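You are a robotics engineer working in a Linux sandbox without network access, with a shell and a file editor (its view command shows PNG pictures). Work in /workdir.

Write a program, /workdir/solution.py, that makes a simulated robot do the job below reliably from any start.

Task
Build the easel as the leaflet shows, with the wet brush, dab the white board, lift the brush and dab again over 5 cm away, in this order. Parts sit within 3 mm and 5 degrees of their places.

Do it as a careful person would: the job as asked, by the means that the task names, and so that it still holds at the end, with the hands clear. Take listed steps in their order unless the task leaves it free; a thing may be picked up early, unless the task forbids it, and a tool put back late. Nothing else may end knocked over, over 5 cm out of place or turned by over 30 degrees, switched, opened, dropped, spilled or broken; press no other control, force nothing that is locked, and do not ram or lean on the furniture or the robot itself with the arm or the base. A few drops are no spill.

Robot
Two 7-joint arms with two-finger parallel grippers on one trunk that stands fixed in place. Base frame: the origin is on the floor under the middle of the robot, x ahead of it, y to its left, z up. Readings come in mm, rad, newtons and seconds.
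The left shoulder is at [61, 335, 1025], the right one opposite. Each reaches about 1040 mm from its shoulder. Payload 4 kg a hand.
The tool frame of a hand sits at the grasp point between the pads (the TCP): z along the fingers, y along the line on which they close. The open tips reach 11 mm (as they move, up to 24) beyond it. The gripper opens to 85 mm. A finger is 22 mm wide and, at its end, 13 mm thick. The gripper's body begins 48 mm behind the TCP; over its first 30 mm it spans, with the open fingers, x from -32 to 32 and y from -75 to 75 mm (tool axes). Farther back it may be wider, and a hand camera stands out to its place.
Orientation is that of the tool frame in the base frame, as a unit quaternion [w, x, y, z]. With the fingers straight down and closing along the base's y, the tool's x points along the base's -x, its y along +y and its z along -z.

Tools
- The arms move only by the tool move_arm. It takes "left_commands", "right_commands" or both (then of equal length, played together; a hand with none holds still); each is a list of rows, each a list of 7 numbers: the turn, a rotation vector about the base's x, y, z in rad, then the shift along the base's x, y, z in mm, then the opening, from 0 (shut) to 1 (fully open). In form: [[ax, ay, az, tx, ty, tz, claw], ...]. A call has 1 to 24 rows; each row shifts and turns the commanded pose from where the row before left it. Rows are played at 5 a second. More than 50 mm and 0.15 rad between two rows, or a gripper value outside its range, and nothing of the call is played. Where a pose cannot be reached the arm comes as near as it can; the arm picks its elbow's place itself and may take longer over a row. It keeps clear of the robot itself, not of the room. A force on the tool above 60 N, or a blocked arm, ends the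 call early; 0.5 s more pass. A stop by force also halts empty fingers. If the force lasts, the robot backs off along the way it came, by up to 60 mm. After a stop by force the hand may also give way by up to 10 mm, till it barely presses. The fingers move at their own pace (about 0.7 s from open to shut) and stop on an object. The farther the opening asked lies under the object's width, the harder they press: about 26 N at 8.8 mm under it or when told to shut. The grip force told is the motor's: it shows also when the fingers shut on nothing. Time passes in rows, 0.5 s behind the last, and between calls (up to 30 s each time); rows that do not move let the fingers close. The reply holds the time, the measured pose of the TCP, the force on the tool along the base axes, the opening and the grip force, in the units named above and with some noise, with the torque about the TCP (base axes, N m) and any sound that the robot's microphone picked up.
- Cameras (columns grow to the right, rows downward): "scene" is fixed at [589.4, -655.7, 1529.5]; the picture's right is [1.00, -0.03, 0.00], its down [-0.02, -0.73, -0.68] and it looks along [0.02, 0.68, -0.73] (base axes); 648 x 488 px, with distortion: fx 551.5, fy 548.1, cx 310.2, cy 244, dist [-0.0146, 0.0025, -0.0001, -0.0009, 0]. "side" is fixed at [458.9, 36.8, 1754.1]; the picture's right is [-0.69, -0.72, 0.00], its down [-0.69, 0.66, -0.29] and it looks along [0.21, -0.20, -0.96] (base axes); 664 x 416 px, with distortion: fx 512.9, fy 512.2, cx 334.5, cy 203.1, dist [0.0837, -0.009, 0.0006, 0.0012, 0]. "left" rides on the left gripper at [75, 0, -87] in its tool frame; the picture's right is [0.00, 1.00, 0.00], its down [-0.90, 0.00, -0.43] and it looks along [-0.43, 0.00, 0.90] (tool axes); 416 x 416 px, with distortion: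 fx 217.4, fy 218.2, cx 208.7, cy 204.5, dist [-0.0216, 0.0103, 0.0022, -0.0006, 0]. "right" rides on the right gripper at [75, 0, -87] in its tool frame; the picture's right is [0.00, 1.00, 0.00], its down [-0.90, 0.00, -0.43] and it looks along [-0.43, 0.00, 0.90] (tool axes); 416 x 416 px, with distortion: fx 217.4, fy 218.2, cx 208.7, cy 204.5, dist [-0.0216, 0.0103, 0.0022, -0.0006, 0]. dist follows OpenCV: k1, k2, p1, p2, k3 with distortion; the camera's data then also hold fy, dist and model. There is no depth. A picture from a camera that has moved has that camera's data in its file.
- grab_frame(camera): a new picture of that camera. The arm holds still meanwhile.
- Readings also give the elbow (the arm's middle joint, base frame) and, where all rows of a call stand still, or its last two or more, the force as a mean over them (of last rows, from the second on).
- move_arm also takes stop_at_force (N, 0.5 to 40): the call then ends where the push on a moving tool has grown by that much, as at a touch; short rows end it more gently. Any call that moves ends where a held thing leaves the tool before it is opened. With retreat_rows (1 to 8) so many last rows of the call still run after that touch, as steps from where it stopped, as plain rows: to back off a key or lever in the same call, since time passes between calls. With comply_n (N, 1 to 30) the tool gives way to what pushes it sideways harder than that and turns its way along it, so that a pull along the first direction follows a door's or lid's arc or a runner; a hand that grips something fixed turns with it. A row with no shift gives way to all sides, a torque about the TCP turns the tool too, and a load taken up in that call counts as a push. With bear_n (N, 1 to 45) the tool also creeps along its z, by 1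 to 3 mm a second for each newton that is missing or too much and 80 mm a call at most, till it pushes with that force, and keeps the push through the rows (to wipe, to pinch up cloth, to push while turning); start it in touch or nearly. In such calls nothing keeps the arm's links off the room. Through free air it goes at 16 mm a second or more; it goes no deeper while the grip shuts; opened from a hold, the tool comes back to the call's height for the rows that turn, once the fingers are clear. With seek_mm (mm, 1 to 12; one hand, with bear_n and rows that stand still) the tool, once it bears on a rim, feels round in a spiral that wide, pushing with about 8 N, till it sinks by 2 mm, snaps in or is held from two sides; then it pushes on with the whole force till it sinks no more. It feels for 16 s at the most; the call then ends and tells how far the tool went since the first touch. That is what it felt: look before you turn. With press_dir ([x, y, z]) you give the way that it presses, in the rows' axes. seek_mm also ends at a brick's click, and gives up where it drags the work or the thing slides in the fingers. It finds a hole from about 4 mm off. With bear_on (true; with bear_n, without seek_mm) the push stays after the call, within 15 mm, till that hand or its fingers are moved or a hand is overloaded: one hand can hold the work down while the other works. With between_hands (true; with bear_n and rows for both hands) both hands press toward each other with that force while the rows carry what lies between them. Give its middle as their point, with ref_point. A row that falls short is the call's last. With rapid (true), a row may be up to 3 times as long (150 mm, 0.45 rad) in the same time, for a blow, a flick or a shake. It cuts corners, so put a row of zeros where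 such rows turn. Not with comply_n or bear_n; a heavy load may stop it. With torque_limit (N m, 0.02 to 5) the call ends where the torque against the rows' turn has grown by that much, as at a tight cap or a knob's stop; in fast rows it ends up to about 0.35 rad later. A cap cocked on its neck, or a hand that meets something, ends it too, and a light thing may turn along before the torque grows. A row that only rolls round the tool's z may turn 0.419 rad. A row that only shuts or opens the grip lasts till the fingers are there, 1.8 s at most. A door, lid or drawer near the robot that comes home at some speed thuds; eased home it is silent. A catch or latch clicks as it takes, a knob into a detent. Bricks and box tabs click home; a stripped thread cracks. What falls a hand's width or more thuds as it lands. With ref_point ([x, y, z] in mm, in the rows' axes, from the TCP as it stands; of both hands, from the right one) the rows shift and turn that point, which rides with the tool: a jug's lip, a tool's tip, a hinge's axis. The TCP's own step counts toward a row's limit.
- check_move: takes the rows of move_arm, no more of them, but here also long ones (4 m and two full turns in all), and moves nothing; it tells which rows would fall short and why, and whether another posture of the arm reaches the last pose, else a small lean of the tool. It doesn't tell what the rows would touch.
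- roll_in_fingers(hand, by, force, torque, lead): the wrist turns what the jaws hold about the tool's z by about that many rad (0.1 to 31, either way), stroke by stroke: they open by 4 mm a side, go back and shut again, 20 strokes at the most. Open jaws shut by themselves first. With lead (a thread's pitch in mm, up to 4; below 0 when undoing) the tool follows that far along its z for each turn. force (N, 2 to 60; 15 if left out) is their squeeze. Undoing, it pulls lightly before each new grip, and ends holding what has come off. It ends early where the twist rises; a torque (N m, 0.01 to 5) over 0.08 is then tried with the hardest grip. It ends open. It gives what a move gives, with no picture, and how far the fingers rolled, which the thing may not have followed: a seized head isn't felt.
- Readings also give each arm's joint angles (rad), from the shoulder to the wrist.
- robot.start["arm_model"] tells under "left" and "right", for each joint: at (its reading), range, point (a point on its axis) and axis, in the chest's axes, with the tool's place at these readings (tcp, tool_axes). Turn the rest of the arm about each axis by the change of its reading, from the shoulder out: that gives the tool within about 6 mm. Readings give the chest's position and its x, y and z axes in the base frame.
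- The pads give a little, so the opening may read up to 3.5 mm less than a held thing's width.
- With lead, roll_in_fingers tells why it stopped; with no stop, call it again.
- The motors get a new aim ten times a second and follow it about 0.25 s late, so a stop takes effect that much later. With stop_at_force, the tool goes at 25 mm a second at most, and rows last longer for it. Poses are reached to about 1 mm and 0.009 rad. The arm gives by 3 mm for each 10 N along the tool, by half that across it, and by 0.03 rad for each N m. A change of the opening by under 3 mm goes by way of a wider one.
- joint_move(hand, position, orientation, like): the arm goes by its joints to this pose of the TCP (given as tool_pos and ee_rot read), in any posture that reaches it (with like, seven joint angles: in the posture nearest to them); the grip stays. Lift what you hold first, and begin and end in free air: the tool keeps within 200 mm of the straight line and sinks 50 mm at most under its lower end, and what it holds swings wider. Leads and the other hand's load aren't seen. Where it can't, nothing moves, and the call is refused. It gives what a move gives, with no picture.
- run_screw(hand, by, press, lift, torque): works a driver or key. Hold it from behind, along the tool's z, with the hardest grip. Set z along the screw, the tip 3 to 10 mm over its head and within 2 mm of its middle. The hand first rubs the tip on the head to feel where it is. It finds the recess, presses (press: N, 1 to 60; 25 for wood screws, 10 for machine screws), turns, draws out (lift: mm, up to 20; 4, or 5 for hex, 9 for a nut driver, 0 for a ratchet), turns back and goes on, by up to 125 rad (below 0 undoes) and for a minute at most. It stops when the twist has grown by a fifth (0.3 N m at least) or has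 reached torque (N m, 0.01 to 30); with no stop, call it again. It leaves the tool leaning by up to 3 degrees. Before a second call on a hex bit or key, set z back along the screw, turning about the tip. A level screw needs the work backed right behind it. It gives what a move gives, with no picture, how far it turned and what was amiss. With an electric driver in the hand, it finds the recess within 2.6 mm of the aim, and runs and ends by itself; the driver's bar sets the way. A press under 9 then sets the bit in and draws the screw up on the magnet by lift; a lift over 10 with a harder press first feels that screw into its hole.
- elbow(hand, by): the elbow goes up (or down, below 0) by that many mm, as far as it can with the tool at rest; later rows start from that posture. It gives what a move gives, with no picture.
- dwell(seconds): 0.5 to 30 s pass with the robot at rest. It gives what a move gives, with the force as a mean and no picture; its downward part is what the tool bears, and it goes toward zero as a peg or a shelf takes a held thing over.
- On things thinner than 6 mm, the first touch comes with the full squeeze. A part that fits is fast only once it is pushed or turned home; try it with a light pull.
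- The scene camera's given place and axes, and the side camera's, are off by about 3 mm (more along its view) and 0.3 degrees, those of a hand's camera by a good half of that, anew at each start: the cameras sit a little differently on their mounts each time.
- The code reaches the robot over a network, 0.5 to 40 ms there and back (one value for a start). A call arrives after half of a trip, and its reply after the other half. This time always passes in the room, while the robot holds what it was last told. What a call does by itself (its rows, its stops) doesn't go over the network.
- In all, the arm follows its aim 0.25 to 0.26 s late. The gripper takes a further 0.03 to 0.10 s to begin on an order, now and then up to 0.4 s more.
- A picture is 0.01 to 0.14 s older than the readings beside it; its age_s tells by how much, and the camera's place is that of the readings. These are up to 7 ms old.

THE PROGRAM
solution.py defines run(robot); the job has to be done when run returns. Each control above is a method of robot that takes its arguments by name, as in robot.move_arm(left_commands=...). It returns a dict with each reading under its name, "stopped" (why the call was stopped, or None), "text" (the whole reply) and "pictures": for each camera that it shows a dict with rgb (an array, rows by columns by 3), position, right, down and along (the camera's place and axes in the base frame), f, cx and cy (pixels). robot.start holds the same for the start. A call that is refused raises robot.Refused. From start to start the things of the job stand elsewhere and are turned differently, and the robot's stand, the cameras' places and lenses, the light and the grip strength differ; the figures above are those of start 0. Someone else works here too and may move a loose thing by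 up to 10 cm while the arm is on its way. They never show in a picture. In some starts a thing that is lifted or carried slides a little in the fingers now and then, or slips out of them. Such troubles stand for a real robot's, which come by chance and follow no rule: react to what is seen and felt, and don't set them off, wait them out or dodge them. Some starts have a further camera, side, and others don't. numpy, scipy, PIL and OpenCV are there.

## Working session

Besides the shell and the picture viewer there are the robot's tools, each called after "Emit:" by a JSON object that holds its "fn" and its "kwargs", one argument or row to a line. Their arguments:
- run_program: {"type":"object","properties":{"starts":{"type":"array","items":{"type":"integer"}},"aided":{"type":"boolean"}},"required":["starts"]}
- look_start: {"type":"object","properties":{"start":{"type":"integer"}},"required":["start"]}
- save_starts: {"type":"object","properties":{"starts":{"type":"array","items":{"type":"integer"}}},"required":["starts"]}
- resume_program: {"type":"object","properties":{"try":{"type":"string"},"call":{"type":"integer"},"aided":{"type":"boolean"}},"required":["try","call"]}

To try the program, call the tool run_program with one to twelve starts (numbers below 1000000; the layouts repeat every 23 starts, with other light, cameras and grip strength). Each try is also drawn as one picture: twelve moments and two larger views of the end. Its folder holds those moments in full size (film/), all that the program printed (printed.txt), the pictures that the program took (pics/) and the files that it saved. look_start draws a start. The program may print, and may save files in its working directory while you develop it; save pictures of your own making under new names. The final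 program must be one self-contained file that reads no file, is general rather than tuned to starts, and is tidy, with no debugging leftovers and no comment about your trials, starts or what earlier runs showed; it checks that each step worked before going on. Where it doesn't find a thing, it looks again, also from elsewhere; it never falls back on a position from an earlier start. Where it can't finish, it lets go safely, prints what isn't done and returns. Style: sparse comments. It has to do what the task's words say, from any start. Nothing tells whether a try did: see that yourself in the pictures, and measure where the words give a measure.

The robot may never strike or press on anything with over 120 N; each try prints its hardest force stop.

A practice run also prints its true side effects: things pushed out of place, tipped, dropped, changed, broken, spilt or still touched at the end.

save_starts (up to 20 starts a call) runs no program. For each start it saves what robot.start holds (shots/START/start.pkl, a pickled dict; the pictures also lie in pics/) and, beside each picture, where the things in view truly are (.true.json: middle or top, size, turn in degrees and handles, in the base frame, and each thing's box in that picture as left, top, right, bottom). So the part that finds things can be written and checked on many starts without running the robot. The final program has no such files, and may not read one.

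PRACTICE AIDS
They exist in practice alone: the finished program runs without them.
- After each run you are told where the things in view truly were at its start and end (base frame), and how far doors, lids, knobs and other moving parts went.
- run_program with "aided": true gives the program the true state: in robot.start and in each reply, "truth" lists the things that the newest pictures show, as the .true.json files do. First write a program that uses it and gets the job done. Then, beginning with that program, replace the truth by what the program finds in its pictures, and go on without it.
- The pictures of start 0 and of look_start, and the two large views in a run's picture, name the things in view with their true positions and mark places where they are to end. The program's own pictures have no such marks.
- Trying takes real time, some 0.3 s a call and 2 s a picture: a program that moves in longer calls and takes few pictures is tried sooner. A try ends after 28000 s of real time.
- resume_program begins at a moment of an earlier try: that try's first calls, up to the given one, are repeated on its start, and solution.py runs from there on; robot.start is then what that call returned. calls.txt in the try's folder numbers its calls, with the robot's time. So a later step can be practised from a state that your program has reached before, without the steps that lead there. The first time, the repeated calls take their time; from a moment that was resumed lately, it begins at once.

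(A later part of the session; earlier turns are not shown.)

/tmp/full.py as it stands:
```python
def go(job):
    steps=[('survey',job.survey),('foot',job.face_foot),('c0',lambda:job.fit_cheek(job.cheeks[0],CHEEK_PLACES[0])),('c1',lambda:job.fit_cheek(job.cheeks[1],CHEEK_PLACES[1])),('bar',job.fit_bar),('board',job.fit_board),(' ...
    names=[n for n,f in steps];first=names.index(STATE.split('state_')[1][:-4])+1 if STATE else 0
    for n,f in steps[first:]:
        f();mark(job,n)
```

```bash
cd /workdir; cat src/e_drive.py; cat src/c_sight.py
```

```text
class Arm:
    def __init__(self, robot, side, world):
        self.robot, self.side, self.world = robot, side, world
        self.chain = Chain(robot.start, side)
        self.other = self.load = None
        self.opening = 85.0
        self.read(robot.start)
        self.aim = self.T

    def read(self, reply):
        get = lambda name: reply[f"{self.side}_{name}"]
        self.T = pose(get("tool_pos"), Rotation.from_quat(np.roll(get("ee_rot"), -1)).as_matrix())
        self.q, self.force, self.width = np.array(get("joint angles")), np.array(get("force")), get("gripper_width")
        if self.load:
            self.load.T = self.T @ self.load.grip

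    def call(self, name, **arguments):
        reply = getattr(self.robot, name)(**arguments)
        self.read(reply)
        self.other.read(reply)
        self.aim = self.T
        for arm in (self, self.other):
            if arm.load and arm.width < 1.5:
                arm.load.lost = True
                raise Slipped(arm, arm.unload())
        return reply

    def rows(self, path):
        poses = np.array([self.aim] + list(path))
        return np.c_[gap(poses[:-1], poses[1:]), np.full(len(path), self.opening / 85)].tolist()

    def play(self, path, settle=1, **options):
        """Run through the poses; returns why the arm stopped early, if it did."""
        path = [T for A, B in zip([self.aim, *path], path) for T in line(A, B, 48, 0.145)]
        rows = self.rows(path + path[-1:] * settle)
        for i in range(0, len(rows), 24):
            reply = self.call("move_arm", **{f"{self.side}_commands": rows[i:i + 24]}, **options)
            if reply["stopped"]:
                return reply["stopped"]
            if i + 24 < len(path) and distance(self.T, path[i + 23])[0] > 25:
                return None
        # A small miss is mostly the motors' scatter, so only part of it is made up for.
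        miss = gap(path[-1], self.T)
        if np.linalg.norm(miss[3:]) < 1.6 and np.linalg.norm(miss[:3]) < 0.02 and "bear_n" not in options:
            self.aim = shift(-0.6 * miss[3:]) @ self.T
        return None

    def move(self, goal, step=20.0, **options):
        return self.play(line(self.aim, goal, step), **options)

    def set_opening(self, width):
        self.opening = width
        self.play([self.aim], settle=0)

    def take_up(self, thing, grip):
        """Note that the shut fingers hold the thing; they have drawn it into their middle plane."""
        self.load, thing.holder = thing, self
        thing.grip = shift((apply(inv(self.T), thing.T[:3, 3]) - grip[:3, 3]) * (1, 0, 1)) @ grip
        thing.T = self.T @ thing.grip

    def unload(self):
        thing, self.load = self.load, None
        thing.holder = thing.grip = None
        return thing

    def body(self):
        centres, radii = self.chain.balls(self.q, hand_balls(self.width))
        return apply(self.T @ inv(self.chain.forward(self.q)[0]), centres), radii

    def balls(self, q=None):
        hand = hand_balls(self.width if self.load else self.opening)
        if self.load:
            balls = self.load.shape.balls
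            hand = np.vstack([hand, np.c_[apply(self.load.grip, balls[:, :3]), balls[:, 3]]])
        return self.chain.balls(self.q if q is None else q, hand)

    def clearance(self, q):
        """The least distance from the arm to the room, the trunk and the other arm, for each posture."""
        centres, radii = self.balls(q)
        room = self.world.clearance(centres)
        trunk = np.maximum(centres[..., 0] - TRUNK_FRONT, centres[..., 2] - TRUNK_TOP)
        room = np.minimum(room, np.where(radii < LINK, trunk, np.inf))
        theirs, sizes = self.other.balls()
        apart = (cdist(centres.reshape(-1, 3), theirs) - sizes).min(-1).reshape(room.shape)
        return (np.minimum(room, apart - 15) - radii).min(-1)

    def passable(self, q, stops, width, thing, at=None, ignore=()):
        """The posture after the bare hand has gone straight through the stops, or None if it cannot.

        The thing is taken to be at the pose given, or else out of the way.
        """
        for start, stop in zip(stops, stops[1:]):
            postures = None if q is None else self.chain.follow(q, line(start, stop, 10))
            if postures is None:
                return None
            centres, radii = self.chain.balls(postures, hand_balls(width))
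            room = np.minimum(self.world.clearance(centres, self.world.things, low=True),
                              self.world.nearest(centres, (thing, *ignore)) - 4 * (radii > 15))
            if at is not None:
                room = np.minimum(room, thing.shape.clearance(apply(inv(at), centres)))
            q = postures[-1] if (room - radii).min() > 1 else None
        return q

    def serves(self, q, thing, grip, target):
        """Whether the arm, holding the thing so, can lower it to the target and then draw back."""
        put = target @ inv(grip)
        span = 16 if abs(grip[1, 0]) > 0.9 else 40
        return (self.passable(q, [put, put @ BACK], span, thing, target) is not None
                and self.passable(q, [put, shift(target[:3, 2] * 40) @ put], span - 11, thing) is not None)

    def ways_out(self, T, q, free):
        """Free paths away from a pose, and the postures at their ends."""
        chain = self.chain
        postures = chain.fan(q)
        paths = chain.forward(postures)[0]
        paths[..., :3, 3] += (T - chain.forward(q)[0])[:3, 3]
        easy = chain.strain(postures) < chain.strain(q) + 1
        easy &= (chain.room(postures) > np.minimum(chain.room(q) - 0.01, 0.15)).all(-1)
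        good = np.logical_and.accumulate(free(postures) & easy)
        ends = [(k, i) for k in (1, 3, 6, 11) for i in np.flatnonzero(good[k])]
        return [[]] + [list(paths[:k + 1, i]) for k, i in ends], np.array([q] + [postures[end] for end in ends])

    def effort(self, postures):
        """The length of each path in rows; carrying a thing high up or off the table counts more."""
        poses = self.chain.forward(postures)[0]
        rows = row_counts(poses) + np.abs(np.diff(postures, axis=-2)).max(-1) * 3
        if self.load:
            x, _, z = np.moveaxis((poses @ np.r_[apply(self.load.grip, self.load.shape.centre), 1])[..., :3], -1, 0)
            risk = 3 * ramp(self.world.edge - x, -50, 10) + ramp(z - self.world.table, 120, 400)
            rows *= 1 + (risk[..., 1:] + risk[..., :-1]) / 2
        return rows.sum(-1)

    def routes(self, goal, q_goal, free):
        """Paths to try, best first: the straight one, then ways out of both ends joined by a sweep of the joints."""
        yield line(self.T, goal, 35, 0.12)
        (ups, starts), (downs, ends) = self.ways_out(self.T, self.q, free), self.ways_out(goal, q_goal, free)
        pairs = lattice(np.arange(len(ups)), np.arange(len(downs))).astype(int)
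        for shares, thinning in (([0.5], 1 + len(pairs) // 4000), (HALF_WAYS, 1 + len(pairs) // 500)):
            up, down = np.tile(pairs[::thinning], (len(shares), 1)).T
            qa, qb = starts[up], ends[down]
            middle = qa + (qb - qa) * np.repeat(np.reshape(shares, (len(shares), -1)), len(qa) // len(shares), 0)
            knots = np.stack([0 * qa + self.q, qa, (qa + middle) / 2, middle, (middle + qb) / 2, qb, 0 * qb + q_goal], 1)
            order = np.argsort(self.effort(knots))
            for batch in np.array_split(order, 1 + len(order) // 50):
                for knot in (3, 2, 4):
                    batch = batch[free(knots[batch, knot])]
                for i in batch:
                    postures = np.vstack([np.linspace(qa[i], middle[i], 120), np.linspace(middle[i], qb[i], 120)])
                    if free(postures[::8]).all():
                        sweep = self.chain.forward(postures)[0]
                        length = np.cumsum(row_counts(sweep))
                        picks = np.searchsorted(length, np.linspace(0, length[-1], int(length[-1]) + 2)[1:-1])
                        yield ups[up[i]] + list(sweep[1:][picks]) + downs[down[i]][::-1] + [goal]

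    def free_test(self, q_goal, margin, sag):
        """A test for postures on the way; near the two ends it asks for little more room than there is.

        A held thing is given room to sag by that much, should it slide in the fingers.
        """
        def room(q):
            if not sag:
                return self.clearance(q)[..., None]
            T = self.chain.forward(q)[0] @ self.load.grip
            sagged = self.load.shape.balls[::2, :3] @ np.swapaxes(T[..., :3, :3], -1, -2) + T[..., None, :3, 3] - Z * sag
            return np.stack([self.clearance(q), self.world.clearance(sagged, low=True).min(-1) + 14], -1)

        def free(q, slack=0.0):
            away = np.linalg.norm(self.chain.forward(q)[0][..., None, :3, 3] - places, axis=-1)
            need = np.minimum(max(margin, 16), (at_ends + 0.07 * away[..., None]).min(-2))
            return (room(q) >= need - slack * np.abs(need)).all(-1)

        ends = np.array([self.q, q_goal])
        places, at_ends = self.chain.forward(ends)[0][:, :3, 3], np.minimum(0.7 * room(ends), room(ends)) - 0.5
        return free

    def route(self, goal, q_goal, margin, sag):
        """A free path to the goal and the posture at its end, or None."""
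        free, best = self.free_test(q_goal, margin, sag), None
        for path in itertools.islice(self.routes(goal, q_goal, free), 30):
            q = self.chain.follow(self.q, path)
            if q is None or not free(q, 0.25).all():
                continue
            if not free(np.linspace(np.vstack([self.q, q[:-1]]), q, 5)[1:-1], 0.25).all():
                continue
            excess = float(self.chain.strain(q[-1]) - self.chain.strain(q_goal))
            if best is None or excess < best[0]:
                best = excess, path, q[-1]
            if excess < 0.25:
                break
        return best and best[1:]

    def raise_elbow(self):
        q = self.chain.solve([self.T], self.q)[0][0]
        height = self.chain.forward(np.array([self.q, q]))[1][:, 3, 2]
        if height[1] - height[0] > 30 and self.clearance(self.q) > 15:
            self.call("elbow", hand=self.side, by=float(height[1] - height[0]))

    def unwind(self):
        """Rise well clear of the table and let the joints take an easy posture there."""
        paths, ends = self.ways_out(self.T, self.q, self.free_test(self.q, 12, 0))
        heights = np.minimum(self.chain.forward(ends)[0][:, 2, 3], self.world.table + 380)
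        path = paths[np.argmax(heights + self.clearance(ends) - 20 * self.chain.strain(ends))]
        if path:
            self.play(path)
        handy = np.array([560, 0.9 * self.chain.shoulder[1], self.world.table + 330])
        goals = [pose(handy, self.T[:3, :3]) if self.load else tool(handy, -Z, -Y), self.T]
        for goal, q, strain in zip(goals, *self.chain.solve(goals)):
            if self.T[2, 3] > self.world.table + 270 and np.isfinite(strain) and self.clearance(q) > 40:
                with suppress(self.robot.Refused):
                    self.call("joint_move", hand=self.side, position=goal[:3, 3].tolist(), like=q.tolist(),
                              orientation=np.roll(Rotation.from_matrix(goal[:3, :3]).as_quat(), 1).tolist())
                    return

    def plan(self, goals, costs, margin, check):
        """A goal's index and a path to it; the easiest postures come first, then those with the wrist set as it is."""
        easiest, kept = self.chain.solve(goals, self.q), self.chain.solve(goals, self.q, [])
        kept[1][np.abs(kept[0] - easiest[0]).max(1) < 1] = np.inf
        for q, strain in (easiest, kept):
            total = strain + costs
            fine = (i for i in np.argsort(total)
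                    if total[i] < 50 and self.clearance(q[i]) >= margin and (not check or check(i, q[i])))
            for i in itertools.islice(fine, 8):
                found = (self.load and self.route(goals[i], q[i], margin, 45)) or self.route(goals[i], q[i], margin, 0)
                if found and (not check or check(i, found[1])):
                    return i, found[0]
        raise NoWay(f"the {self.side} arm finds no way")

    def run_along(self, path):
        """Play the path; a held thing may have slid, so it goes the last stretch gently."""
        far = np.linalg.norm(np.array(path)[:, :3, 3] - path[-1][:3, 3], axis=1) > 100
        if not self.load:
            return self.play(path)
        n = np.flatnonzero(far).max(initial=-1) + 1
        return (n and self.play(path[:n], settle=0)) or self.play(path[n:], stop_at_force=5)

    def travel(self, goals, costs=0.0, margin=12, check=None):
        """Go to the easiest of the goals that can be reached (and passes the check); returns its index."""
        costs = costs + np.zeros(len(goals))
        for _ in range(3):
            self.raise_elbow()
            i, path = self.plan(goals, costs, margin, check)
            if self.run_along(path) or (2 < distance(self.T, goals[i])[0] < 15 and self.move(goals[i], stop_at_force=10)):
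                raise Trouble(f"the {self.side} arm met something on its way")
            if distance(self.T, goals[i])[0] < 6:
                return i
            costs[i] += 2
        raise Trouble(f"the {self.side} arm keeps falling short")


def row_counts(poses):
    steps = gap(poses[..., :-1, :, :], poses[..., 1:, :, :])
    return np.maximum(np.linalg.norm(steps[..., :3], axis=-1) / 0.11, np.linalg.norm(steps[..., 3:], axis=-1) / 32)


def viewpoint(target, reach, azimuth, dip, roll=0.0, above=0.3):
    """The tool pose from which the hand camera sees the target clear of the fingers."""
    along = heading(azimuth, dip)
    right = heading(azimuth - np.pi / 2)
    camera = pose(target - along * reach, np.array([right, np.cross(along, right), along]).T)
    return camera @ turn(Z * roll) @ turn(-X * above) @ inv(LENS)


# ---------------------------------------------------------------- sight

WHITE_ON_TABLE = np.array([1.09, 1.17, 1.34])


def ramp(value, low, high):
    return np.clip((value - low) / (high - low), 0, 1)


def nudge(delta):
    return shift(delta[3:]) @ turn(delta[:3])


def sample(image, pixels):
    grid = pixels.reshape(len(pixels), -1, 2).astype(np.float32)
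    values = cv2.remap(image, grid[..., 0], grid[..., 1], cv2.INTER_LINEAR, borderMode=cv2.BORDER_CONSTANT)
    return values.reshape(pixels.shape[:-1] + image.shape[2:])


class Camera:
    """What is known of a camera's error on its mount: a turn and a shift in its own axes."""

    def __init__(self, degrees, mm):
        self.error = np.zeros(6)
        self.spread = np.repeat([degrees * DEG, mm], 3)
        self.table_colour = np.array([200.0, 183.0, 157.0])


class View:
    """One picture, with the hands as they stood. Colours are relative to the table's."""

    def __init__(self, picture, camera, world):
        axes = np.array([picture[name] for name in ("right", "down", "along")]).T
        self.given = pose(picture["position"], Rotation.from_matrix(axes).as_matrix())
        self.camera, self.world = camera, world
        fx, fy = picture["f"], picture.get("fy", picture["f"])
        self.K = np.array([[fx, 0, picture["cx"]], [0, fy, picture["cy"]], [0, 0, 1.0]])
        self.dist = np.array(picture.get("dist", np.zeros(5)), float)
        self.hands = {arm: arm.T for arm in world.arms}
        rgb = np.asarray(picture["rgb"], np.float32)
        h, w = rgb.shape[:2]
        pixels = np.stack(np.meshgrid(np.arange(2, w, 4), np.arange(2, h, 4)), -1)
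        rays = self.rays(pixels)
        covered = np.zeros(rays.shape[:2], bool)
        for arm in world.arms:
            centres, radii = arm.body()
            for centre, radius in zip(centres - self.T[:3, 3], radii):
                if centre @ centre > (radius + 6) ** 2:
                    covered |= rays @ centre > np.sqrt(centre @ centre - radius ** 2)
        self.free = cv2.resize(1 - covered.astype(np.float32), (w, h))
        self.free[[0, 1, -2, -1]] = self.free[:, [0, 1, -2, -1]] = 0
        pixels, rays = pixels[~covered][::7], rays[~covered][::7]
        ground = self.on_level(rays, world.table)
        bare = (np.abs(ground[:, 0] - 740) < 190) & (np.abs(ground[:, 1]) < 500) & (rays[:, 2] < 0)
        bare &= np.isinf(self.depth(rays, world.things))
        if bare.sum() > 25:
            camera.table_colour = np.median(rgb[pixels[bare, 1], pixels[bare, 0]], 0)
        self.rgb = (rgb / camera.table_colour).astype(np.float32)
        self.burnt = ramp(rgb.min(-1), 245, 252)
        # In a bright picture, white has less room to stand out from the table.
        white = np.minimum(WHITE_ON_TABLE, 255 / camera.table_colour)
        self.contrast = np.clip((white[2] - white[0]) / (WHITE_ON_TABLE[2] - WHITE_ON_TABLE[0]), 0.35, 1)

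    @property
    def T(self):
        return self.given @ nudge(self.camera.error)

    def rays(self, pixels):
        plane = cv2.undistortPoints(pixels.reshape(-1, 1, 2).astype(float), self.K, self.dist)[:, 0]
        return unit(np.c_[plane, np.ones(len(plane))] @ self.T[:3, :3].T).reshape(pixels.shape[:-1] + (3,))

    def on_level(self, rays, z):
        return self.T[:3, 3] + rays * ((z - self.T[2, 3]) / np.minimum(rays[..., 2:], -1e-6))

    def project(self, points):
        p = apply(inv(self.T), points)
        depth = np.maximum(p[..., 2], 1e-3)
        x, y = np.clip(p[..., 0] / depth, -1.3, 1.3), np.clip(p[..., 1] / depth, -1.3, 1.3)
        r = x * x + y * y
        k1, k2, p1, p2, k3 = self.dist
        radial = 1 + r * (k1 + r * (k2 + r * k3))
        bent = [x * radial + 2 * p1 * x * y + p2 * (r + 2 * x * x), y * radial + p1 * (r + 2 * y * y) + 2 * p2 * x * y]
        return np.stack(bent, -1) * self.K[[0, 1], [0, 1]] + self.K[:2, 2]

    def place(self, thing):
        """Where the thing stood when the picture was taken."""
        return self.hands[thing.holder] @ thing.grip if thing.holder in self.hands else thing.T

    def depth(self, rays, things):
        depth = np.full(len(rays), np.inf)
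        for thing in things:
            back = inv(self.place(thing))
            origin, local = apply(back, self.T[:3, 3]), rays @ back[:3, :3].T
            toward = thing.shape.centre - origin
            near = toward @ toward - (unit(local) @ toward) ** 2 < thing.shape.radius ** 2
            depth[near] = np.minimum(depth[near], thing.shape.depth(origin, local[near]))
        return depth

    def sees(self, points, things):
        sight = points - self.T[:3, 3]
        clear = (1 - self.depth(sight, things)) * np.linalg.norm(sight, axis=1) < 2
        return clear & (sample(self.free, self.project(points)) > 0.9)

    def shades(self):
        """How white, dark, brown, blue and table-like each pixel is."""
        r, g, b = np.moveaxis(self.rgb, -1, 0)
        cool = (b - r) / (b + r + 0.05)
        blue = ramp(cool, 0.27, 0.38) * ramp(b - g, 0.25, 0.4)
        white = ramp(cool / self.contrast, 0.04, 0.1) * ramp(g, 0.6, 0.85) * (1 - blue)
        dark = (1 - ramp(r, 0.35, 0.65)) * ramp(cool, -0.06, 0.02) * (1 - blue)
        brown = (1 - ramp(cool, -0.06, -0.02)) * (1 - ramp(g, 0.7, 0.82))
        table = (1 - ramp(np.abs(cool), 0.05, 0.09)) * ramp(g, 0.7, 0.82) * (1 - np.maximum(white, self.burnt))
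        return np.stack([white, dark, brown, blue, table], -1).astype(np.float32)

    def edges(self, thing, reach):
        """Find the thing's edges near where they are expected.

        Returns the expected points, how far each shifts across its edge in the picture per mm
        that it moves, how many pixels out the edge was found, how sure that is, and how plain it should be.
        """
        T, eye = self.place(thing), self.T[:3, 3]
        edges = thing.shape.edges
        points = apply(T, edges[:, :3])
        tangent, first, second = (edges[:, i:i + 3] @ T[:3, :3].T for i in (3, 6, 9))
        sight = points - eye
        drawn = ~edges[:, 6:12].any(1)
        across = unit(np.cross(sight, tangent))
        across *= np.where(drawn, 1, np.sign(np.sum(across * (first + second), 1)))[:, None]
        keep = drawn | (np.sum(first * sight, 1) * np.sum(second * sight, 1) < 0)
        keep &= np.linalg.norm(np.cross(unit(sight), tangent), axis=1) > 0.25
        size = np.linalg.norm(sight, axis=1, keepdims=True) / self.K[0, 0]
        if keep.any():
            keep[keep] = self.sees((points + 0.3 * across)[keep], {thing, *self.world.things})
        for pixels in (1.0, 2.5):
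            outside = np.isinf(self.depth((sight + across * size * pixels)[keep], [thing]))
            keep[keep] = (outside != drawn[keep]) | drawn.all()
        if not keep.any():
            return np.zeros((0, 3)), np.zeros((0, 3)), np.zeros(0), np.zeros(0), np.zeros(0)
        alike = [other for other in self.world.things if other is not thing and other.shape.white and thing.shape.white]
        faint = np.isfinite(self.depth((sight + across * size * 2)[keep], alike))
        points, across, tangent = points[keep], across[keep], tangent[keep]
        behind = self.on_level(sight[keep], self.world.table)[:, 0]
        off_table = ~drawn[keep] & ((behind < self.world.edge + 5) | (behind > 960) | (sight[keep, 2] > 0))
        at = self.project(points)
        along = unit(self.project(points + tangent) - at)
        normal = along[:, ::-1] * (1, -1)
        gain = np.sum((self.project(points + across * 0.1) - at) * normal, 1, keepdims=True) * 10
        normal *= np.sign(gain)
        steps = np.arange(-reach - 1, reach + 1.01, 0.25)
        grid = at[:, None, None] + normal[:, None, None] * steps[:, None, None]
        grid = grid + along[:, None, None] * np.arange(-1, 2)[:, None]
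        profile = sample(self.rgb, grid).mean(2)
        change = profile[:, :-6] - profile[:, 6:]
        drop = np.sum(change * edges[keep, None, 12:], -1) / (self.contrast if thing.shape.white else 1)
        drop[off_table] = 0.5 * np.linalg.norm(change[off_table], axis=-1)
        drop[faint] = 1.5 * np.abs(change[faint, :, 1])
        drop *= sample(self.free, grid[:, 3:-3, 1]) > 0.5
        steps = steps[3:-3]
        peak = (drop[:, 1:-1] >= drop[:, :-2]) & (drop[:, 1:-1] > drop[:, 2:])
        score = peak * np.sqrt(np.maximum(drop[:, 1:-1], 0)) * np.exp(-0.5 * (steps[1:-1] / reach) ** 2)
        best, rows = score.argmax(1) + 1, np.arange(len(at))
        height = drop[rows, best] * (score.max(1) > 0)
        share = np.maximum(0, drop - 0.6 * height[:, None]) * (np.abs(steps - steps[best, None]) < 1.3) + 1e-9
        plain = np.where(faint, 0.3, np.where(off_table, 0.6, 1.0))
        offset = share @ steps / share.sum(1) * (height > 0)
        return points, across * np.abs(gain), offset, ramp(height, 0.04, 0.16) * plain, plain


def fit(groups, views, freedom, cameras=(), reaches=(6, 4, 3, 2, 2)):
    """Move rigid groups of things, and the cameras named, till their edges match the pictures.

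    The freedom is how far a group may be off: turns, then shifts, along its first thing's axes.
    Each thing is left with its matches: for each view, how many edge points fit and how many were in sight.
    """
    items = [group[0] for group in groups] + list(cameras)
    spread = np.concatenate([freedom] * len(groups) + [camera.spread for camera in cameras])
    state = np.concatenate([np.zeros(6 * len(groups))] + [camera.error for camera in cameras])
    for reach in reaches:
        H, b = np.diag(spread ** -2.0), -state / spread ** 2
        for group in groups:
            for thing in group:
                thing.matches = []
                for view in views:
                    points, gain, offset, sure, plain = view.edges(thing, reach)
                    J = np.zeros((len(points), len(state)))
                    for item, T, sign in ((group[0], view.place(group[0]), 1), (view.camera, view.T, -1)):
                        if item in items:
                            k = 6 * items.index(item)
                            J[:, k:k + 6] = sign * np.c_[np.cross(points - T[:3, 3], gain) @ T[:3, :3], gain @ T[:3, :3]]
                    # Glare and blur move all of a thing's edges out or in alike.
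                    glare = np.clip(np.median(np.r_[offset[sure > 0.5], 0]), -0.4, 0.9) * (reach < 4)
                    weight = sure * thing.shape.trust / (1 + ((offset - glare) / (0.3 * reach)) ** 2) / (0.5 * reach) ** 2
                    total, pull = weight.sum() + 6, J.T @ weight
                    H += J.T @ (J * weight[:, None]) - np.outer(pull, pull) / total
                    b += J.T @ (offset * weight) - pull * (offset @ weight) / total
                    thing.matches.append((float(np.sum(sure * (np.abs(offset - glare) < 0.5 * reach))), plain.sum()))
        step = np.linalg.solve(H, b).reshape(-1, 6)
        state += step.ravel()
        for group, delta in zip(groups, step):
            carry(group, group[0].T @ nudge(delta))
        for camera, delta in zip(cameras, step[len(groups):]):
            camera.error = camera.error + delta
    return min(match(group) for group in groups)


def match(group):
    found, expected = sum(np.sum(thing.matches, 0) * np.sqrt(thing.shape.trust) for thing in group)
    return found / max(expected, 20)


def carry(group, T):
    """Put the first of the group at that pose; the others go with it."""
    change = T @ inv(group[0].T)
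    for thing in group:
        thing.move(change @ thing.T)
```

```bash
cd /workdir; cat src/d_arm.py src/f_world.py; cat dev/full.py; cat dev/fin.py
```

```text
# ---------------------------------------------------------------- arms

LENS = pose((75, 0, -87), np.array([[0, 1, 0], [-0.9026, 0, -0.4305], [-0.4305, 0, 0.9026]]).T)
BACK = shift(0, 0, -60)
LINK, TRUNK_FRONT, TRUNK_TOP = 56.0, 130.0, 1100.0
WAYS_OUT = unit([(0, 0, 1), (-0.6, 0, 1), (-1, 0, 0.6), (-1, 0, 0), (1, 0, 0), (1, 0, 1)]
                + [(x, y, z) for y in (-1, 1) for x, z in ((0, 0), (0, 1), (-1, 1), (1, 0.3))])
HALF_WAYS = np.array([(1, 0, 0, 0, 0, 0, 0), (0, 1, 1, 1, 1, 1, 1), (1, 1, 1, 1, 0, 0, 0), (0, 0, 0, 0, 1, 1, 1)])
SEEDS = [[0, 0.8, 0, 1.2, a, b, c] for a, b in ((0, 0.9), (0, -0.7), (1.3, 1), (-1.3, 1)) for c in (-1.7, 1.7)]
WRIST_BALLS = np.array([[0, 0, -66, 23], [0, 20, -86, 29], [0, -20, -86, 29], [0, 0, -118, 41],
                        [0, 0, -155, 41], [0, 0, -195, 41], [0, 0, -235, 43], [0, 0, -275, 47],
                        [-44, 10, -92, 17], [-44, -10, -92, 17], [-44, 0, -114, 21],
                        [50, 0, -117, 13], [82, 0, -101, 24],
                        [60, 0, -158, 26], [60, 26, -158, 26], [60, -26, -158, 26]], float)


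def hand_balls(width):
    """The gripper as balls (x, y, z, radius) in the tool frame; the first twelve are the pads."""
    half, tip = width / 2, tip_reach(width)
    pads = [[x, half + 7, tip - z, 7] for z in (6.5, 18, 30) for x in (-5, 5)]
    links = [[-4, half + 23, tip - 49, 11], [4, half + 23, tip - 49, 11], [0, half / 2 + 46, tip / 2 - 47, 10],
             [-7, half + 9, tip - 46, 10], [7, half + 9, tip - 46, 10],
             [-9, half / 2 + 11, -46, 11], [9, half / 2 + 11, -46, 11],
             [0, 69, -44, 12], [0, 67, -64, 12], [0, 63, -84, 14]]
    both = [[x, s * y, z, r] for x, y, z, r in pads + links for s in (1, -1)]
    return np.vstack([both, WRIST_BALLS])


class Chain:
    """Kinematics of one arm, for many postures at once."""

    def __init__(self, start, side):
        model = start["arm_model"][side]
        chest = pose(start["chest position"], np.array(start["chest axes"]).T)
        self.zero = np.array(model["at"])
        self.low, self.high = np.array(model["range"]).T
        self.points = apply(chest, model["point"])
        self.axes = unit(np.array(model["axis"]) @ chest[:3, :3].T)
        self.tool = chest @ pose(model["tcp"], Rotation.from_matrix(np.array(model["tool_axes"]).T).as_matrix())
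        self.twists = np.zeros((7, 4, 4))
        for twist, axis, point in zip(self.twists, self.axes, self.points):
            twist[:3, :3], twist[:3, 3] = np.cross(np.eye(3), axis), np.cross(point, axis)
        self.shoulder = self.points[1]

    def forward(self, q):
        angle = (q - self.zero)[..., None, None]
        T = np.eye(4) + np.sin(angle) * self.twists + (1 - np.cos(angle)) * (self.twists @ self.twists)
        for i in range(1, 7):
            T[..., i, :, :] = T[..., i - 1, :, :] @ T[..., i, :, :]
        points = (T[..., :3, :3] @ self.points[..., None])[..., 0] + T[..., :3, 3]
        axes = (T[..., :3, :3] @ self.axes[..., None])[..., 0]
        return T[..., 6, :, :] @ self.tool, points, axes

    def jacobian(self, q):
        T, points, axes = self.forward(q)
        J = np.concatenate([axes, np.cross(axes, T[..., None, :3, 3] - points) / 300], -1)
        return T, np.swapaxes(J, -1, -2)

    def step(self, q, goal, pull=0.0, damping=1e-4):
        T, J = self.jacobian(q)
        error = gap(T, goal) / (1, 1, 1, 300, 300, 300)
        pull = (pull + np.zeros_like(q))[..., None]
        Jt = np.swapaxes(J, -1, -2)
        move = (pull + Jt @ np.linalg.solve(J @ Jt + damping * np.eye(6), error[..., None] - J @ pull))[..., 0]
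        move *= np.minimum(1, 0.5 / (np.abs(move).max(-1, keepdims=True) + 1e-9))
        return np.clip(q + move, self.low, self.high), np.linalg.norm(error, axis=-1)

    def room(self, q):
        return np.minimum(q - self.low, self.high - q)

    def strain(self, q):
        """Zero for an easy posture; grows near joint limits and singularities, with a low elbow or a wound-up wrist."""
        room = self.room(q)
        J = self.jacobian(q)[1]
        weakest = np.linalg.svd(J, compute_uv=False)[..., -1]
        elbow = self.forward(q)[1][..., 3, 2] - self.shoulder[2]
        return (np.sum(np.maximum(0, 1 - room / 0.5) ** 2, -1) * 3
                + np.maximum(0, 1 - weakest / 0.25) ** 2 * 3 + np.maximum(0, 1 - elbow / 200) ** 2
                + 1.5 * ramp(q[..., 1], 0.2, -0.1) + ramp(np.abs(q[..., 4]), 1.7, 2.5))

    def solve(self, goals, near=None, seeds=SEEDS):
        """An elbow-up posture for each goal and its strain, infinite where there is none."""
        goals = np.array(goals)[:, None]
        q = np.tile(seeds if near is None else seeds + [near], (len(goals), 1, 1))
        for i in range(36):
            cramp = np.sign(q - (self.low + self.high) / 2) * np.maximum(0, 0.4 - self.room(q))
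            pull = -0.3 * (q * (0, 0, 1, 0, 0.05, 0, 0) + cramp)
            q, error = self.step(q, goals, pull * (i < 30), 1e-2 if i < 12 else 1e-4)
        cost = np.where(error < 2e-3, self.strain(q) + 0.1 * np.abs(q[..., 4]) + 0.2 * np.abs(q[..., 2]), np.inf)
        if near is not None:
            cost += 0.05 * np.sum((q - near)[..., [0, 2, 4]] ** 2, -1)
        best = cost.argmin(1)
        return q[np.arange(len(q)), best], cost.min(1)

    def advance(self, q, goal):
        """The posture in which the controller reaches a nearby goal, and whether it does."""
        before = q
        for _ in range(3):
            q, error = self.step(q, goal)
        cornered = self.room(q) < np.minimum(self.room(before) - 1e-3, 0.08)
        return q, (error < 3e-3) & ~cornered.any(-1) & (np.abs(q - before).max(-1) < 0.45)

    def follow(self, q, path):
        """Postures that the controller passes on a path, or None if it would fall short."""
        postures = []
        for goal in path:
            q, reached = self.advance(q, goal)
            if not reached:
                return None
            postures.append(q)
        return np.array(postures)

    def fan(self, q):
        """Postures along each way out, once with the tool kept level and once with it free to tilt."""
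        ways = np.tile(np.c_[0 * WAYS_OUT, WAYS_OUT * 20 / 300], (2, 1))[..., None]
        weights = np.repeat([[1, 1, 1, 1, 1, 1], [0.03, 0.03, 0.03, 1, 1, 1]], len(WAYS_OUT), 0)[..., None]
        postures = [np.tile(q, (len(ways), 1))]
        for _ in range(12):
            J = self.jacobian(postures[-1])[1] * weights
            Jt = np.swapaxes(J, -1, -2)
            postures.append(postures[-1] + (Jt @ np.linalg.solve(J @ Jt + 2e-3 * np.eye(6), ways))[..., 0])
        return np.array(postures[1:])

    def balls(self, q, hand):
        T, points, _ = self.forward(q)
        links = [points[..., a, :] + (points[..., b, :] - points[..., a, :]) * t
                 for a, b, ts in ((1, 3, (0.3, 0.5, 0.7, 0.85)), (3, 5, np.linspace(0, 1, 7))) for t in ts]
        centres = np.concatenate([hand[:, :3] @ np.swapaxes(T[..., :3, :3], -1, -2) + T[..., None, :3, 3],
                                  np.stack(links, -2)], -2)
        return centres, np.r_[hand[:, 3], np.full(len(links), LINK)]


# ---------------------------------------------------------------- the table

FLAT = np.array([1e-5, 1e-5, 0.2, 15, 15, 1e-3])
IN_SLOT = np.array([0.01, 0.06, 0.01, 0.7, 1.5, 0.3])
IN_HAND = np.array([0.15, 0.004, 0.004, 0.3, 10, 10])
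FREE = np.array([0.1, 0.1, 0.1, 8, 8, 8])
CELL = 8.0


def likely_places(group, views, table, centre, span, swing):
    """Poses, best first, at which the first of a rigid group of things would explain the pictures' shades."""
    base = flat(*group[0].T[:2, 3], table, yaw_of(group[0].T))
    probes = [(point, shade, weight / len(points)) for thing in group for points, shade, weight in thing.shape.probes
              for point in apply(inv(base) @ thing.T, points)]
    pitch, rim = 3.0, 45
    xs, ys = (c + pitch * np.arange(-rim - int(s / pitch), rim + 1 + int(s / pitch)) for c, s in zip(centre, span))
    grid = np.stack(np.meshgrid(xs, ys, [table], indexing="ij"), -1)[:, :, 0]
    shades = [np.dstack([view.shades() * view.free[..., None], view.free]) for view in views]
    maps = {}
    for level in {round(point[2] / 5) for point, _, _ in probes}:
        total = sum(sample(image, view.project(grid + Z * level * 5)) for view, image in zip(views, shades))
        maps[level] = np.moveaxis(cv2.GaussianBlur(total[..., :5] / (total[..., 5:] + 0.3), (0, 0), 0.7), -1, 0).copy()
    yaws = yaw_of(base) + np.arange(-swing, swing, 4) * DEG
    scores = np.zeros((len(yaws), len(xs) - 2 * rim, len(ys) - 2 * rim), np.float32)
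    for score, yaw in zip(scores, yaws):
        R = turn(Z * yaw)[:2, :3]
        for point, shade, weight in probes:
            i, j = np.clip(np.round(R @ point / pitch).astype(int), -rim, rim) + rim
            score += weight * maps[round(point[2] / 5)][shade, i:i + score.shape[0], j:j + score.shape[1]]
    best, turns = scores.max(0), scores.argmax(0)
    for _ in range(3):
        i, j = np.unravel_index(best.argmax(), best.shape)
        if best[i, j] < 0.15 * sum(max(weight, 0) for _, _, weight in probes):
            return
        yield flat(xs[i + rim], ys[j + rim], table, yaws[turns[i, j]]) @ inv(base)
        best[max(i - 5, 0):i + 6, max(j - 5, 0):j + 6] = 0


def distinct(poses, shape, count):
    found = []
    for T in poses:
        if len(found) < count and all(shape.apart(T, other) > 10 for other in found):
            found.append(T)
    return found


def slid_poses(thing, views):
    """Poses to try for a held thing: as it was, a little slid, then wherever between the pads its shade shows."""
    hand, grip, shape, pitch = thing.holder.T, thing.grip, thing.shape, 2.5
    for sink, spin in itertools.product((0, 8, 17), (0, 0.12, -0.12)):
        yield shift(-Z * sink) @ hand @ turn(Y * spin, Z * 14) @ grip
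    if not thing.pinched():
        return
    n = int(shape.radius / pitch) + 6
    steps = pitch * np.arange(-2 * n, 2 * n + 1)
    plane = lattice(steps, 0, steps + 10).reshape(len(steps), -1, 3)
    shown = np.zeros(plane.shape[:2], np.float32)
    for view in views:
        facing = abs(unit(apply(inv(hand), view.T[:3, 3]))[1])
        shade = (view.shades()[..., shape.shade] - 0.5) * view.free
        shown += ramp(facing, 0.1, 0.4) * sample(shade, view.project(apply(hand, plane)))
    plane, found = plane[n:-n, n:-n], []
    for spin in np.arange(-1.6, 1.6, 5 / shape.radius):
        centred = turn(Y * spin) @ shift(-apply(grip, shape.centre) * (1, 0, 1)) @ grip
        solid = np.float32(shape.clearance(apply(inv(centred), plane - Z * 10)) < 0)
        scores = cv2.matchTemplate(shown, solid - 0.9 * cv2.blur(solid, (9, 9)), cv2.TM_CCORR)
        scores[cv2.dilate(solid, np.ones((11, 13)))[::-1, ::-1] == 0] = -np.inf
        for _ in range(3):
            i, j = np.unravel_index(scores.argmax(), scores.shape)
            found.append((scores[i, j], hand @ shift(plane[i, j]) @ centred))
            scores[max(i - 4, 0):i + 5, max(j - 4, 0):j + 5] = -np.inf
    yield from distinct([T for _, T in sorted(found, key=lambda pair: -pair[0])], shape, 20)


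def fallen_poses(thing, views, world):
    """Poses, best first, at which a thing lying about would explain the shades that nothing else explains."""
    shape, random = thing.shape, np.random.default_rng(0)
    inside = random.uniform(shape.corners.min(0), shape.corners.max(0), (400, 3))
    probes = [(inside[shape.clearance(inside) < 0][:50], shape.shade, 2)] + shape.probes
    points = np.vstack([points for points, _, _ in probes]) - shape.centre
    weights = np.array([np.eye(5)[shade, :4] * weight / len(points) for points, shade, weight in probes for _ in points])
    maps = [world.unexplained(view, thing) for view in views]

    def score(R, middles, blurred):
        placed = points @ np.swapaxes(R, 1, 2) + middles[:, None]
        floating = ((shape.corners - shape.centre) @ R[:, 2].T).min(0) + middles[:, 2] - world.table
        shown = sum(sample(image, view.project(placed)) for view, image in zip(views, blurred)) / len(views)
        return np.einsum("pks,ks->p", shown, weights) - np.maximum(floating / 100, -floating / 10)

    spots = lattice(np.arange(world.edge, 980, 6), np.arange(-520, 520, 6), world.table + np.array([3, 20, 40]))
    seen = sum(sample(image[..., shape.shade], view.project(spots).reshape(-1, 3, 2)) for view, image in zip(views, maps))
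    odds = np.maximum(seen.ravel(), 0.01) ** 4
    R = Rotation.random(8000, random_state=0).as_matrix()
    lying = Rotation.from_euler("yz", np.c_[random.choice([-1, 1], 4000) * np.pi / 2, random.uniform(0, 2 * np.pi, 4000)])
    R[::2] = lying.as_matrix()
    middles = random.choice(spots, len(R), p=odds / odds.sum())
    middles -= np.einsum("pij,pj->pi", R, random.choice(points[:50], len(R)))
    middles[:, 2] = world.table - ((shape.corners - shape.centre) @ R[:, 2].T).min(0) + 18 * (random.random(len(R)) < 0.2)
    for blur, keep, rounds in ((4, 500, 25), (2, 200, 40), (1, 60, 60)):
        blurred = [cv2.GaussianBlur(image, (0, 0), blur) for image in maps]
        scores = score(R, middles, blurred)
        best = np.argsort(-scores)[:keep]
        R, middles, scores = R[best], middles[best], scores[best]
        for _ in range(rounds):
            steps = random.normal(size=(keep, 6)) * blur * random.random((keep, 1))
            trial = Rotation.from_rotvec(steps[:, :3] * 0.05).as_matrix() @ R, middles + steps[:, 3:] * 2
            gain = score(*trial, blurred) - scores
            better = gain > 0
            R[better], middles[better], scores[better] = trial[0][better], trial[1][better], (scores + gain)[better]
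    return distinct([pose(middles[i], R[i]) @ shift(-shape.centre) for i in np.argsort(-scores)], shape, 8)


class World:
    """The table with the job's things on it, and the heights of whatever else stands there."""

    def __init__(self, robot):
        self.robot = robot
        self.table, self.edge = 740.0, 480.0
        self.things = []
        self.arms = left, right = [Arm(robot, side, self) for side in ("left", "right")]
        left.other, right.other = right, left
        self.fixed = [name for name in robot.start["pictures"] if name not in ("left", "right")]
        self.cameras = {name: Camera(0.3, 3) for name in self.fixed + ["left", "right"]}
        self.origin = np.array([380.0, -700.0, 0.0])
        self.size = np.array([100, 176, 36])
        self.heights = np.zeros(self.size[:2])
        self.room = None

    def look(self, name):
        return View(self.robot.grab_frame(camera=name)["pictures"][name], self.cameras[name], self)

    def overview(self):
        return [self.look(name) for name in self.fixed]

    def find(self, group, views, centre=(720, 0), span=(230, 430), enough=0.45, swing=88):
        """Search the pictures for a group of things that stand together; says whether it was found."""
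        before = group[0].T
        best = enough, before
        for change in likely_places(group, views, self.table, centre, span, swing):
            carry(group, change @ before)
            share = fit([group], views, FLAT, reaches=(5, 4, 3, 3))
            self.debug.append(round(float(share), 2))
            if share > best[0]:
                best = share, group[0].T
            if share > 0.6:
                break
        carry(group, best[1])
        return best[1] is not before

    def align(self, views):
        """Work out how the fixed cameras sit on their mounts from the things already found."""
        for view in views:
            view.camera.error = np.zeros(6)
        fit([self.things], views, FLAT / 1e4, [view.camera for view in views], reaches=(14, 10, 7, 5, 3))

    def cells(self):
        axes = [o + CELL * np.arange(n) for o, n in zip(self.origin + Z * (self.table + 4), self.size)]
        return np.stack(np.meshgrid(*axes, indexing="ij"), -1)

    def map_clutter(self, views):
        """Carve away all space through which a camera sees the bare table or a known thing."""
        cells = self.cells()
        full, empty = np.zeros((2,) + cells.shape[:3], bool)
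        for view in views:
            h, w = view.free.shape
            rays = view.rays(np.stack(np.meshgrid(np.arange(1, w, 3), np.arange(1, h, 3)), -1))
            known = view.depth(rays.reshape(-1, 3), self.things).reshape(rays.shape[:2]).astype(np.float32)
            known = cv2.resize(cv2.erode(np.minimum(known, 1e4), np.ones((3, 3))), (w, h), interpolation=cv2.INTER_NEAREST)
            bare = cv2.erode(cv2.blur(view.shades()[..., TABLE], (3, 3)), np.ones((3, 3)))
            seen = sample(np.dstack([view.free, bare, known]), view.project(cells).reshape(len(cells), -1, 2))
            free, bare, known = np.moveaxis(seen.reshape(cells.shape), -1, 0)
            ahead = np.linalg.norm(cells - view.T[:3, 3], axis=-1) < known
            empty |= (free > 0.9) & ahead & ((bare > 0.6) | (known < 9e3))
            full |= (free > 0.9) & ahead
        rows = np.flatnonzero(empty[:, 40:-40, 0].mean(1) > 0.3)
        self.edge = cells[rows[0], 0, 0, 0] - CELL / 2
        heights = np.cumprod(full & ~empty, -1).sum(-1) * CELL
        heights[:rows[0] + 2] = 0
        for thing in self.things:
            heights[thing.shape.clearance(apply(inv(thing.T), cells[:, :, 0])) < 14] = 0
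        self.heights = heights * cv2.morphologyEx(np.uint8(heights > 0), cv2.MORPH_OPEN, np.ones((3, 3)))
        self.room = distance_transform_edt(cells[..., 2] - self.table > self.heights[..., None]) * CELL - CELL / 2

    def unexplained(self, view, thing):
        """For each pixel and shade, 1 if it shows that shade with no known cause, -1 if it shows bare table."""
        h, w = view.free.shape
        rays = view.rays(np.stack(np.meshgrid(np.arange(w), np.arange(h)), -1)).reshape(-1, 3)
        cells = self.cells()
        clutter = cells[cells[..., 2] - self.table < self.heights[..., None]]
        taken = np.zeros((h, w), np.uint8)
        for pixel, far in zip(view.project(clutter), np.linalg.norm(clutter - view.T[:3, 3], axis=1)):
            cv2.circle(taken, tuple(int(x) for x in pixel), int(CELL * view.K[0, 0] / far), 1, -1)
        shades = view.shades()
        known = np.repeat(taken[..., None], 4, -1)
        for other in self.things:
            if other is not thing:
                hit = np.isfinite(view.depth(rays, [other])).reshape(h, w)
                known[..., other.shape.shade] |= cv2.dilate(np.uint8(hit), np.ones((5, 5)))
        return (shades[..., :4] * (1 - known) - shades[..., TABLE:]) * view.free[..., None]

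    def clearance(self, points, ignore=(), low=False):
        """How far the points are from the table and from what stands on it."""
        room = points[..., 2] - self.table - (0 if low else 15)
        room = np.maximum(room, self.edge - 10 - points[..., 0])
        if self.room is None:
            return np.minimum(room, np.maximum(points[..., 2] - self.table - 230, self.edge + 40 - points[..., 0]))
        return np.minimum(room, self.nearest(points, ignore))

    def nearest(self, points, ignore=()):
        at = (points - self.origin - Z * (self.table + 4)) / CELL
        cell = np.clip(np.round(at).astype(int), 0, self.size - 1)
        room = np.hypot(self.room[tuple(np.moveaxis(cell, -1, 0))], np.linalg.norm(at - cell, axis=-1) * CELL)
        for thing in self.things:
            if thing not in ignore and not thing.holder and not thing.lost:
                local = apply(inv(thing.T), points)
                near = np.linalg.norm(local - thing.shape.centre, axis=-1) < thing.shape.radius + 90
                room[near] = np.minimum(room[near], thing.shape.clearance(local[near]))
        return room
NAMES='survey foot c0 c1 bar board d0 d1 back check'.split()
def go(job):
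    for n,(_,f) in zip(NAMES,job.steps()):
        job.attempt(f);mark(job,n)
# true end poses of the parts in the foot's frame: fin.py RUN...
exec(open('/workdir/dev/off.py').read())
for d in [d for run in sys.argv[1:] for d in sorted(glob.glob(f"/workdir/runs/{run}*"))]:
    log=pickle.load(open(d+'/log.pkl','rb'));L={}
    for c,k,r in log:
        tr={}
        for t in r.get('truth',[]): tr.setdefault(t['name'],[]).append(t)
        if 'easel foot' in tr and 'white board' in tr and 'cross bar' in tr and len(tr.get('easel cheek',[]))==2: L=tr
    if not L: continue
    f=L['easel foot'][0];F=flat(*f['centre'][:2],740,f['yaw']*DEG)
    print(d.split('/')[-1],*[f"{n[-5:]} {apply(inv(F),t['centre']).round(1)} {t['yaw']-f['yaw']:.0f} {t['tilt']}" for n in('easel cheek','cross bar','white board') for t in L[n]])
```

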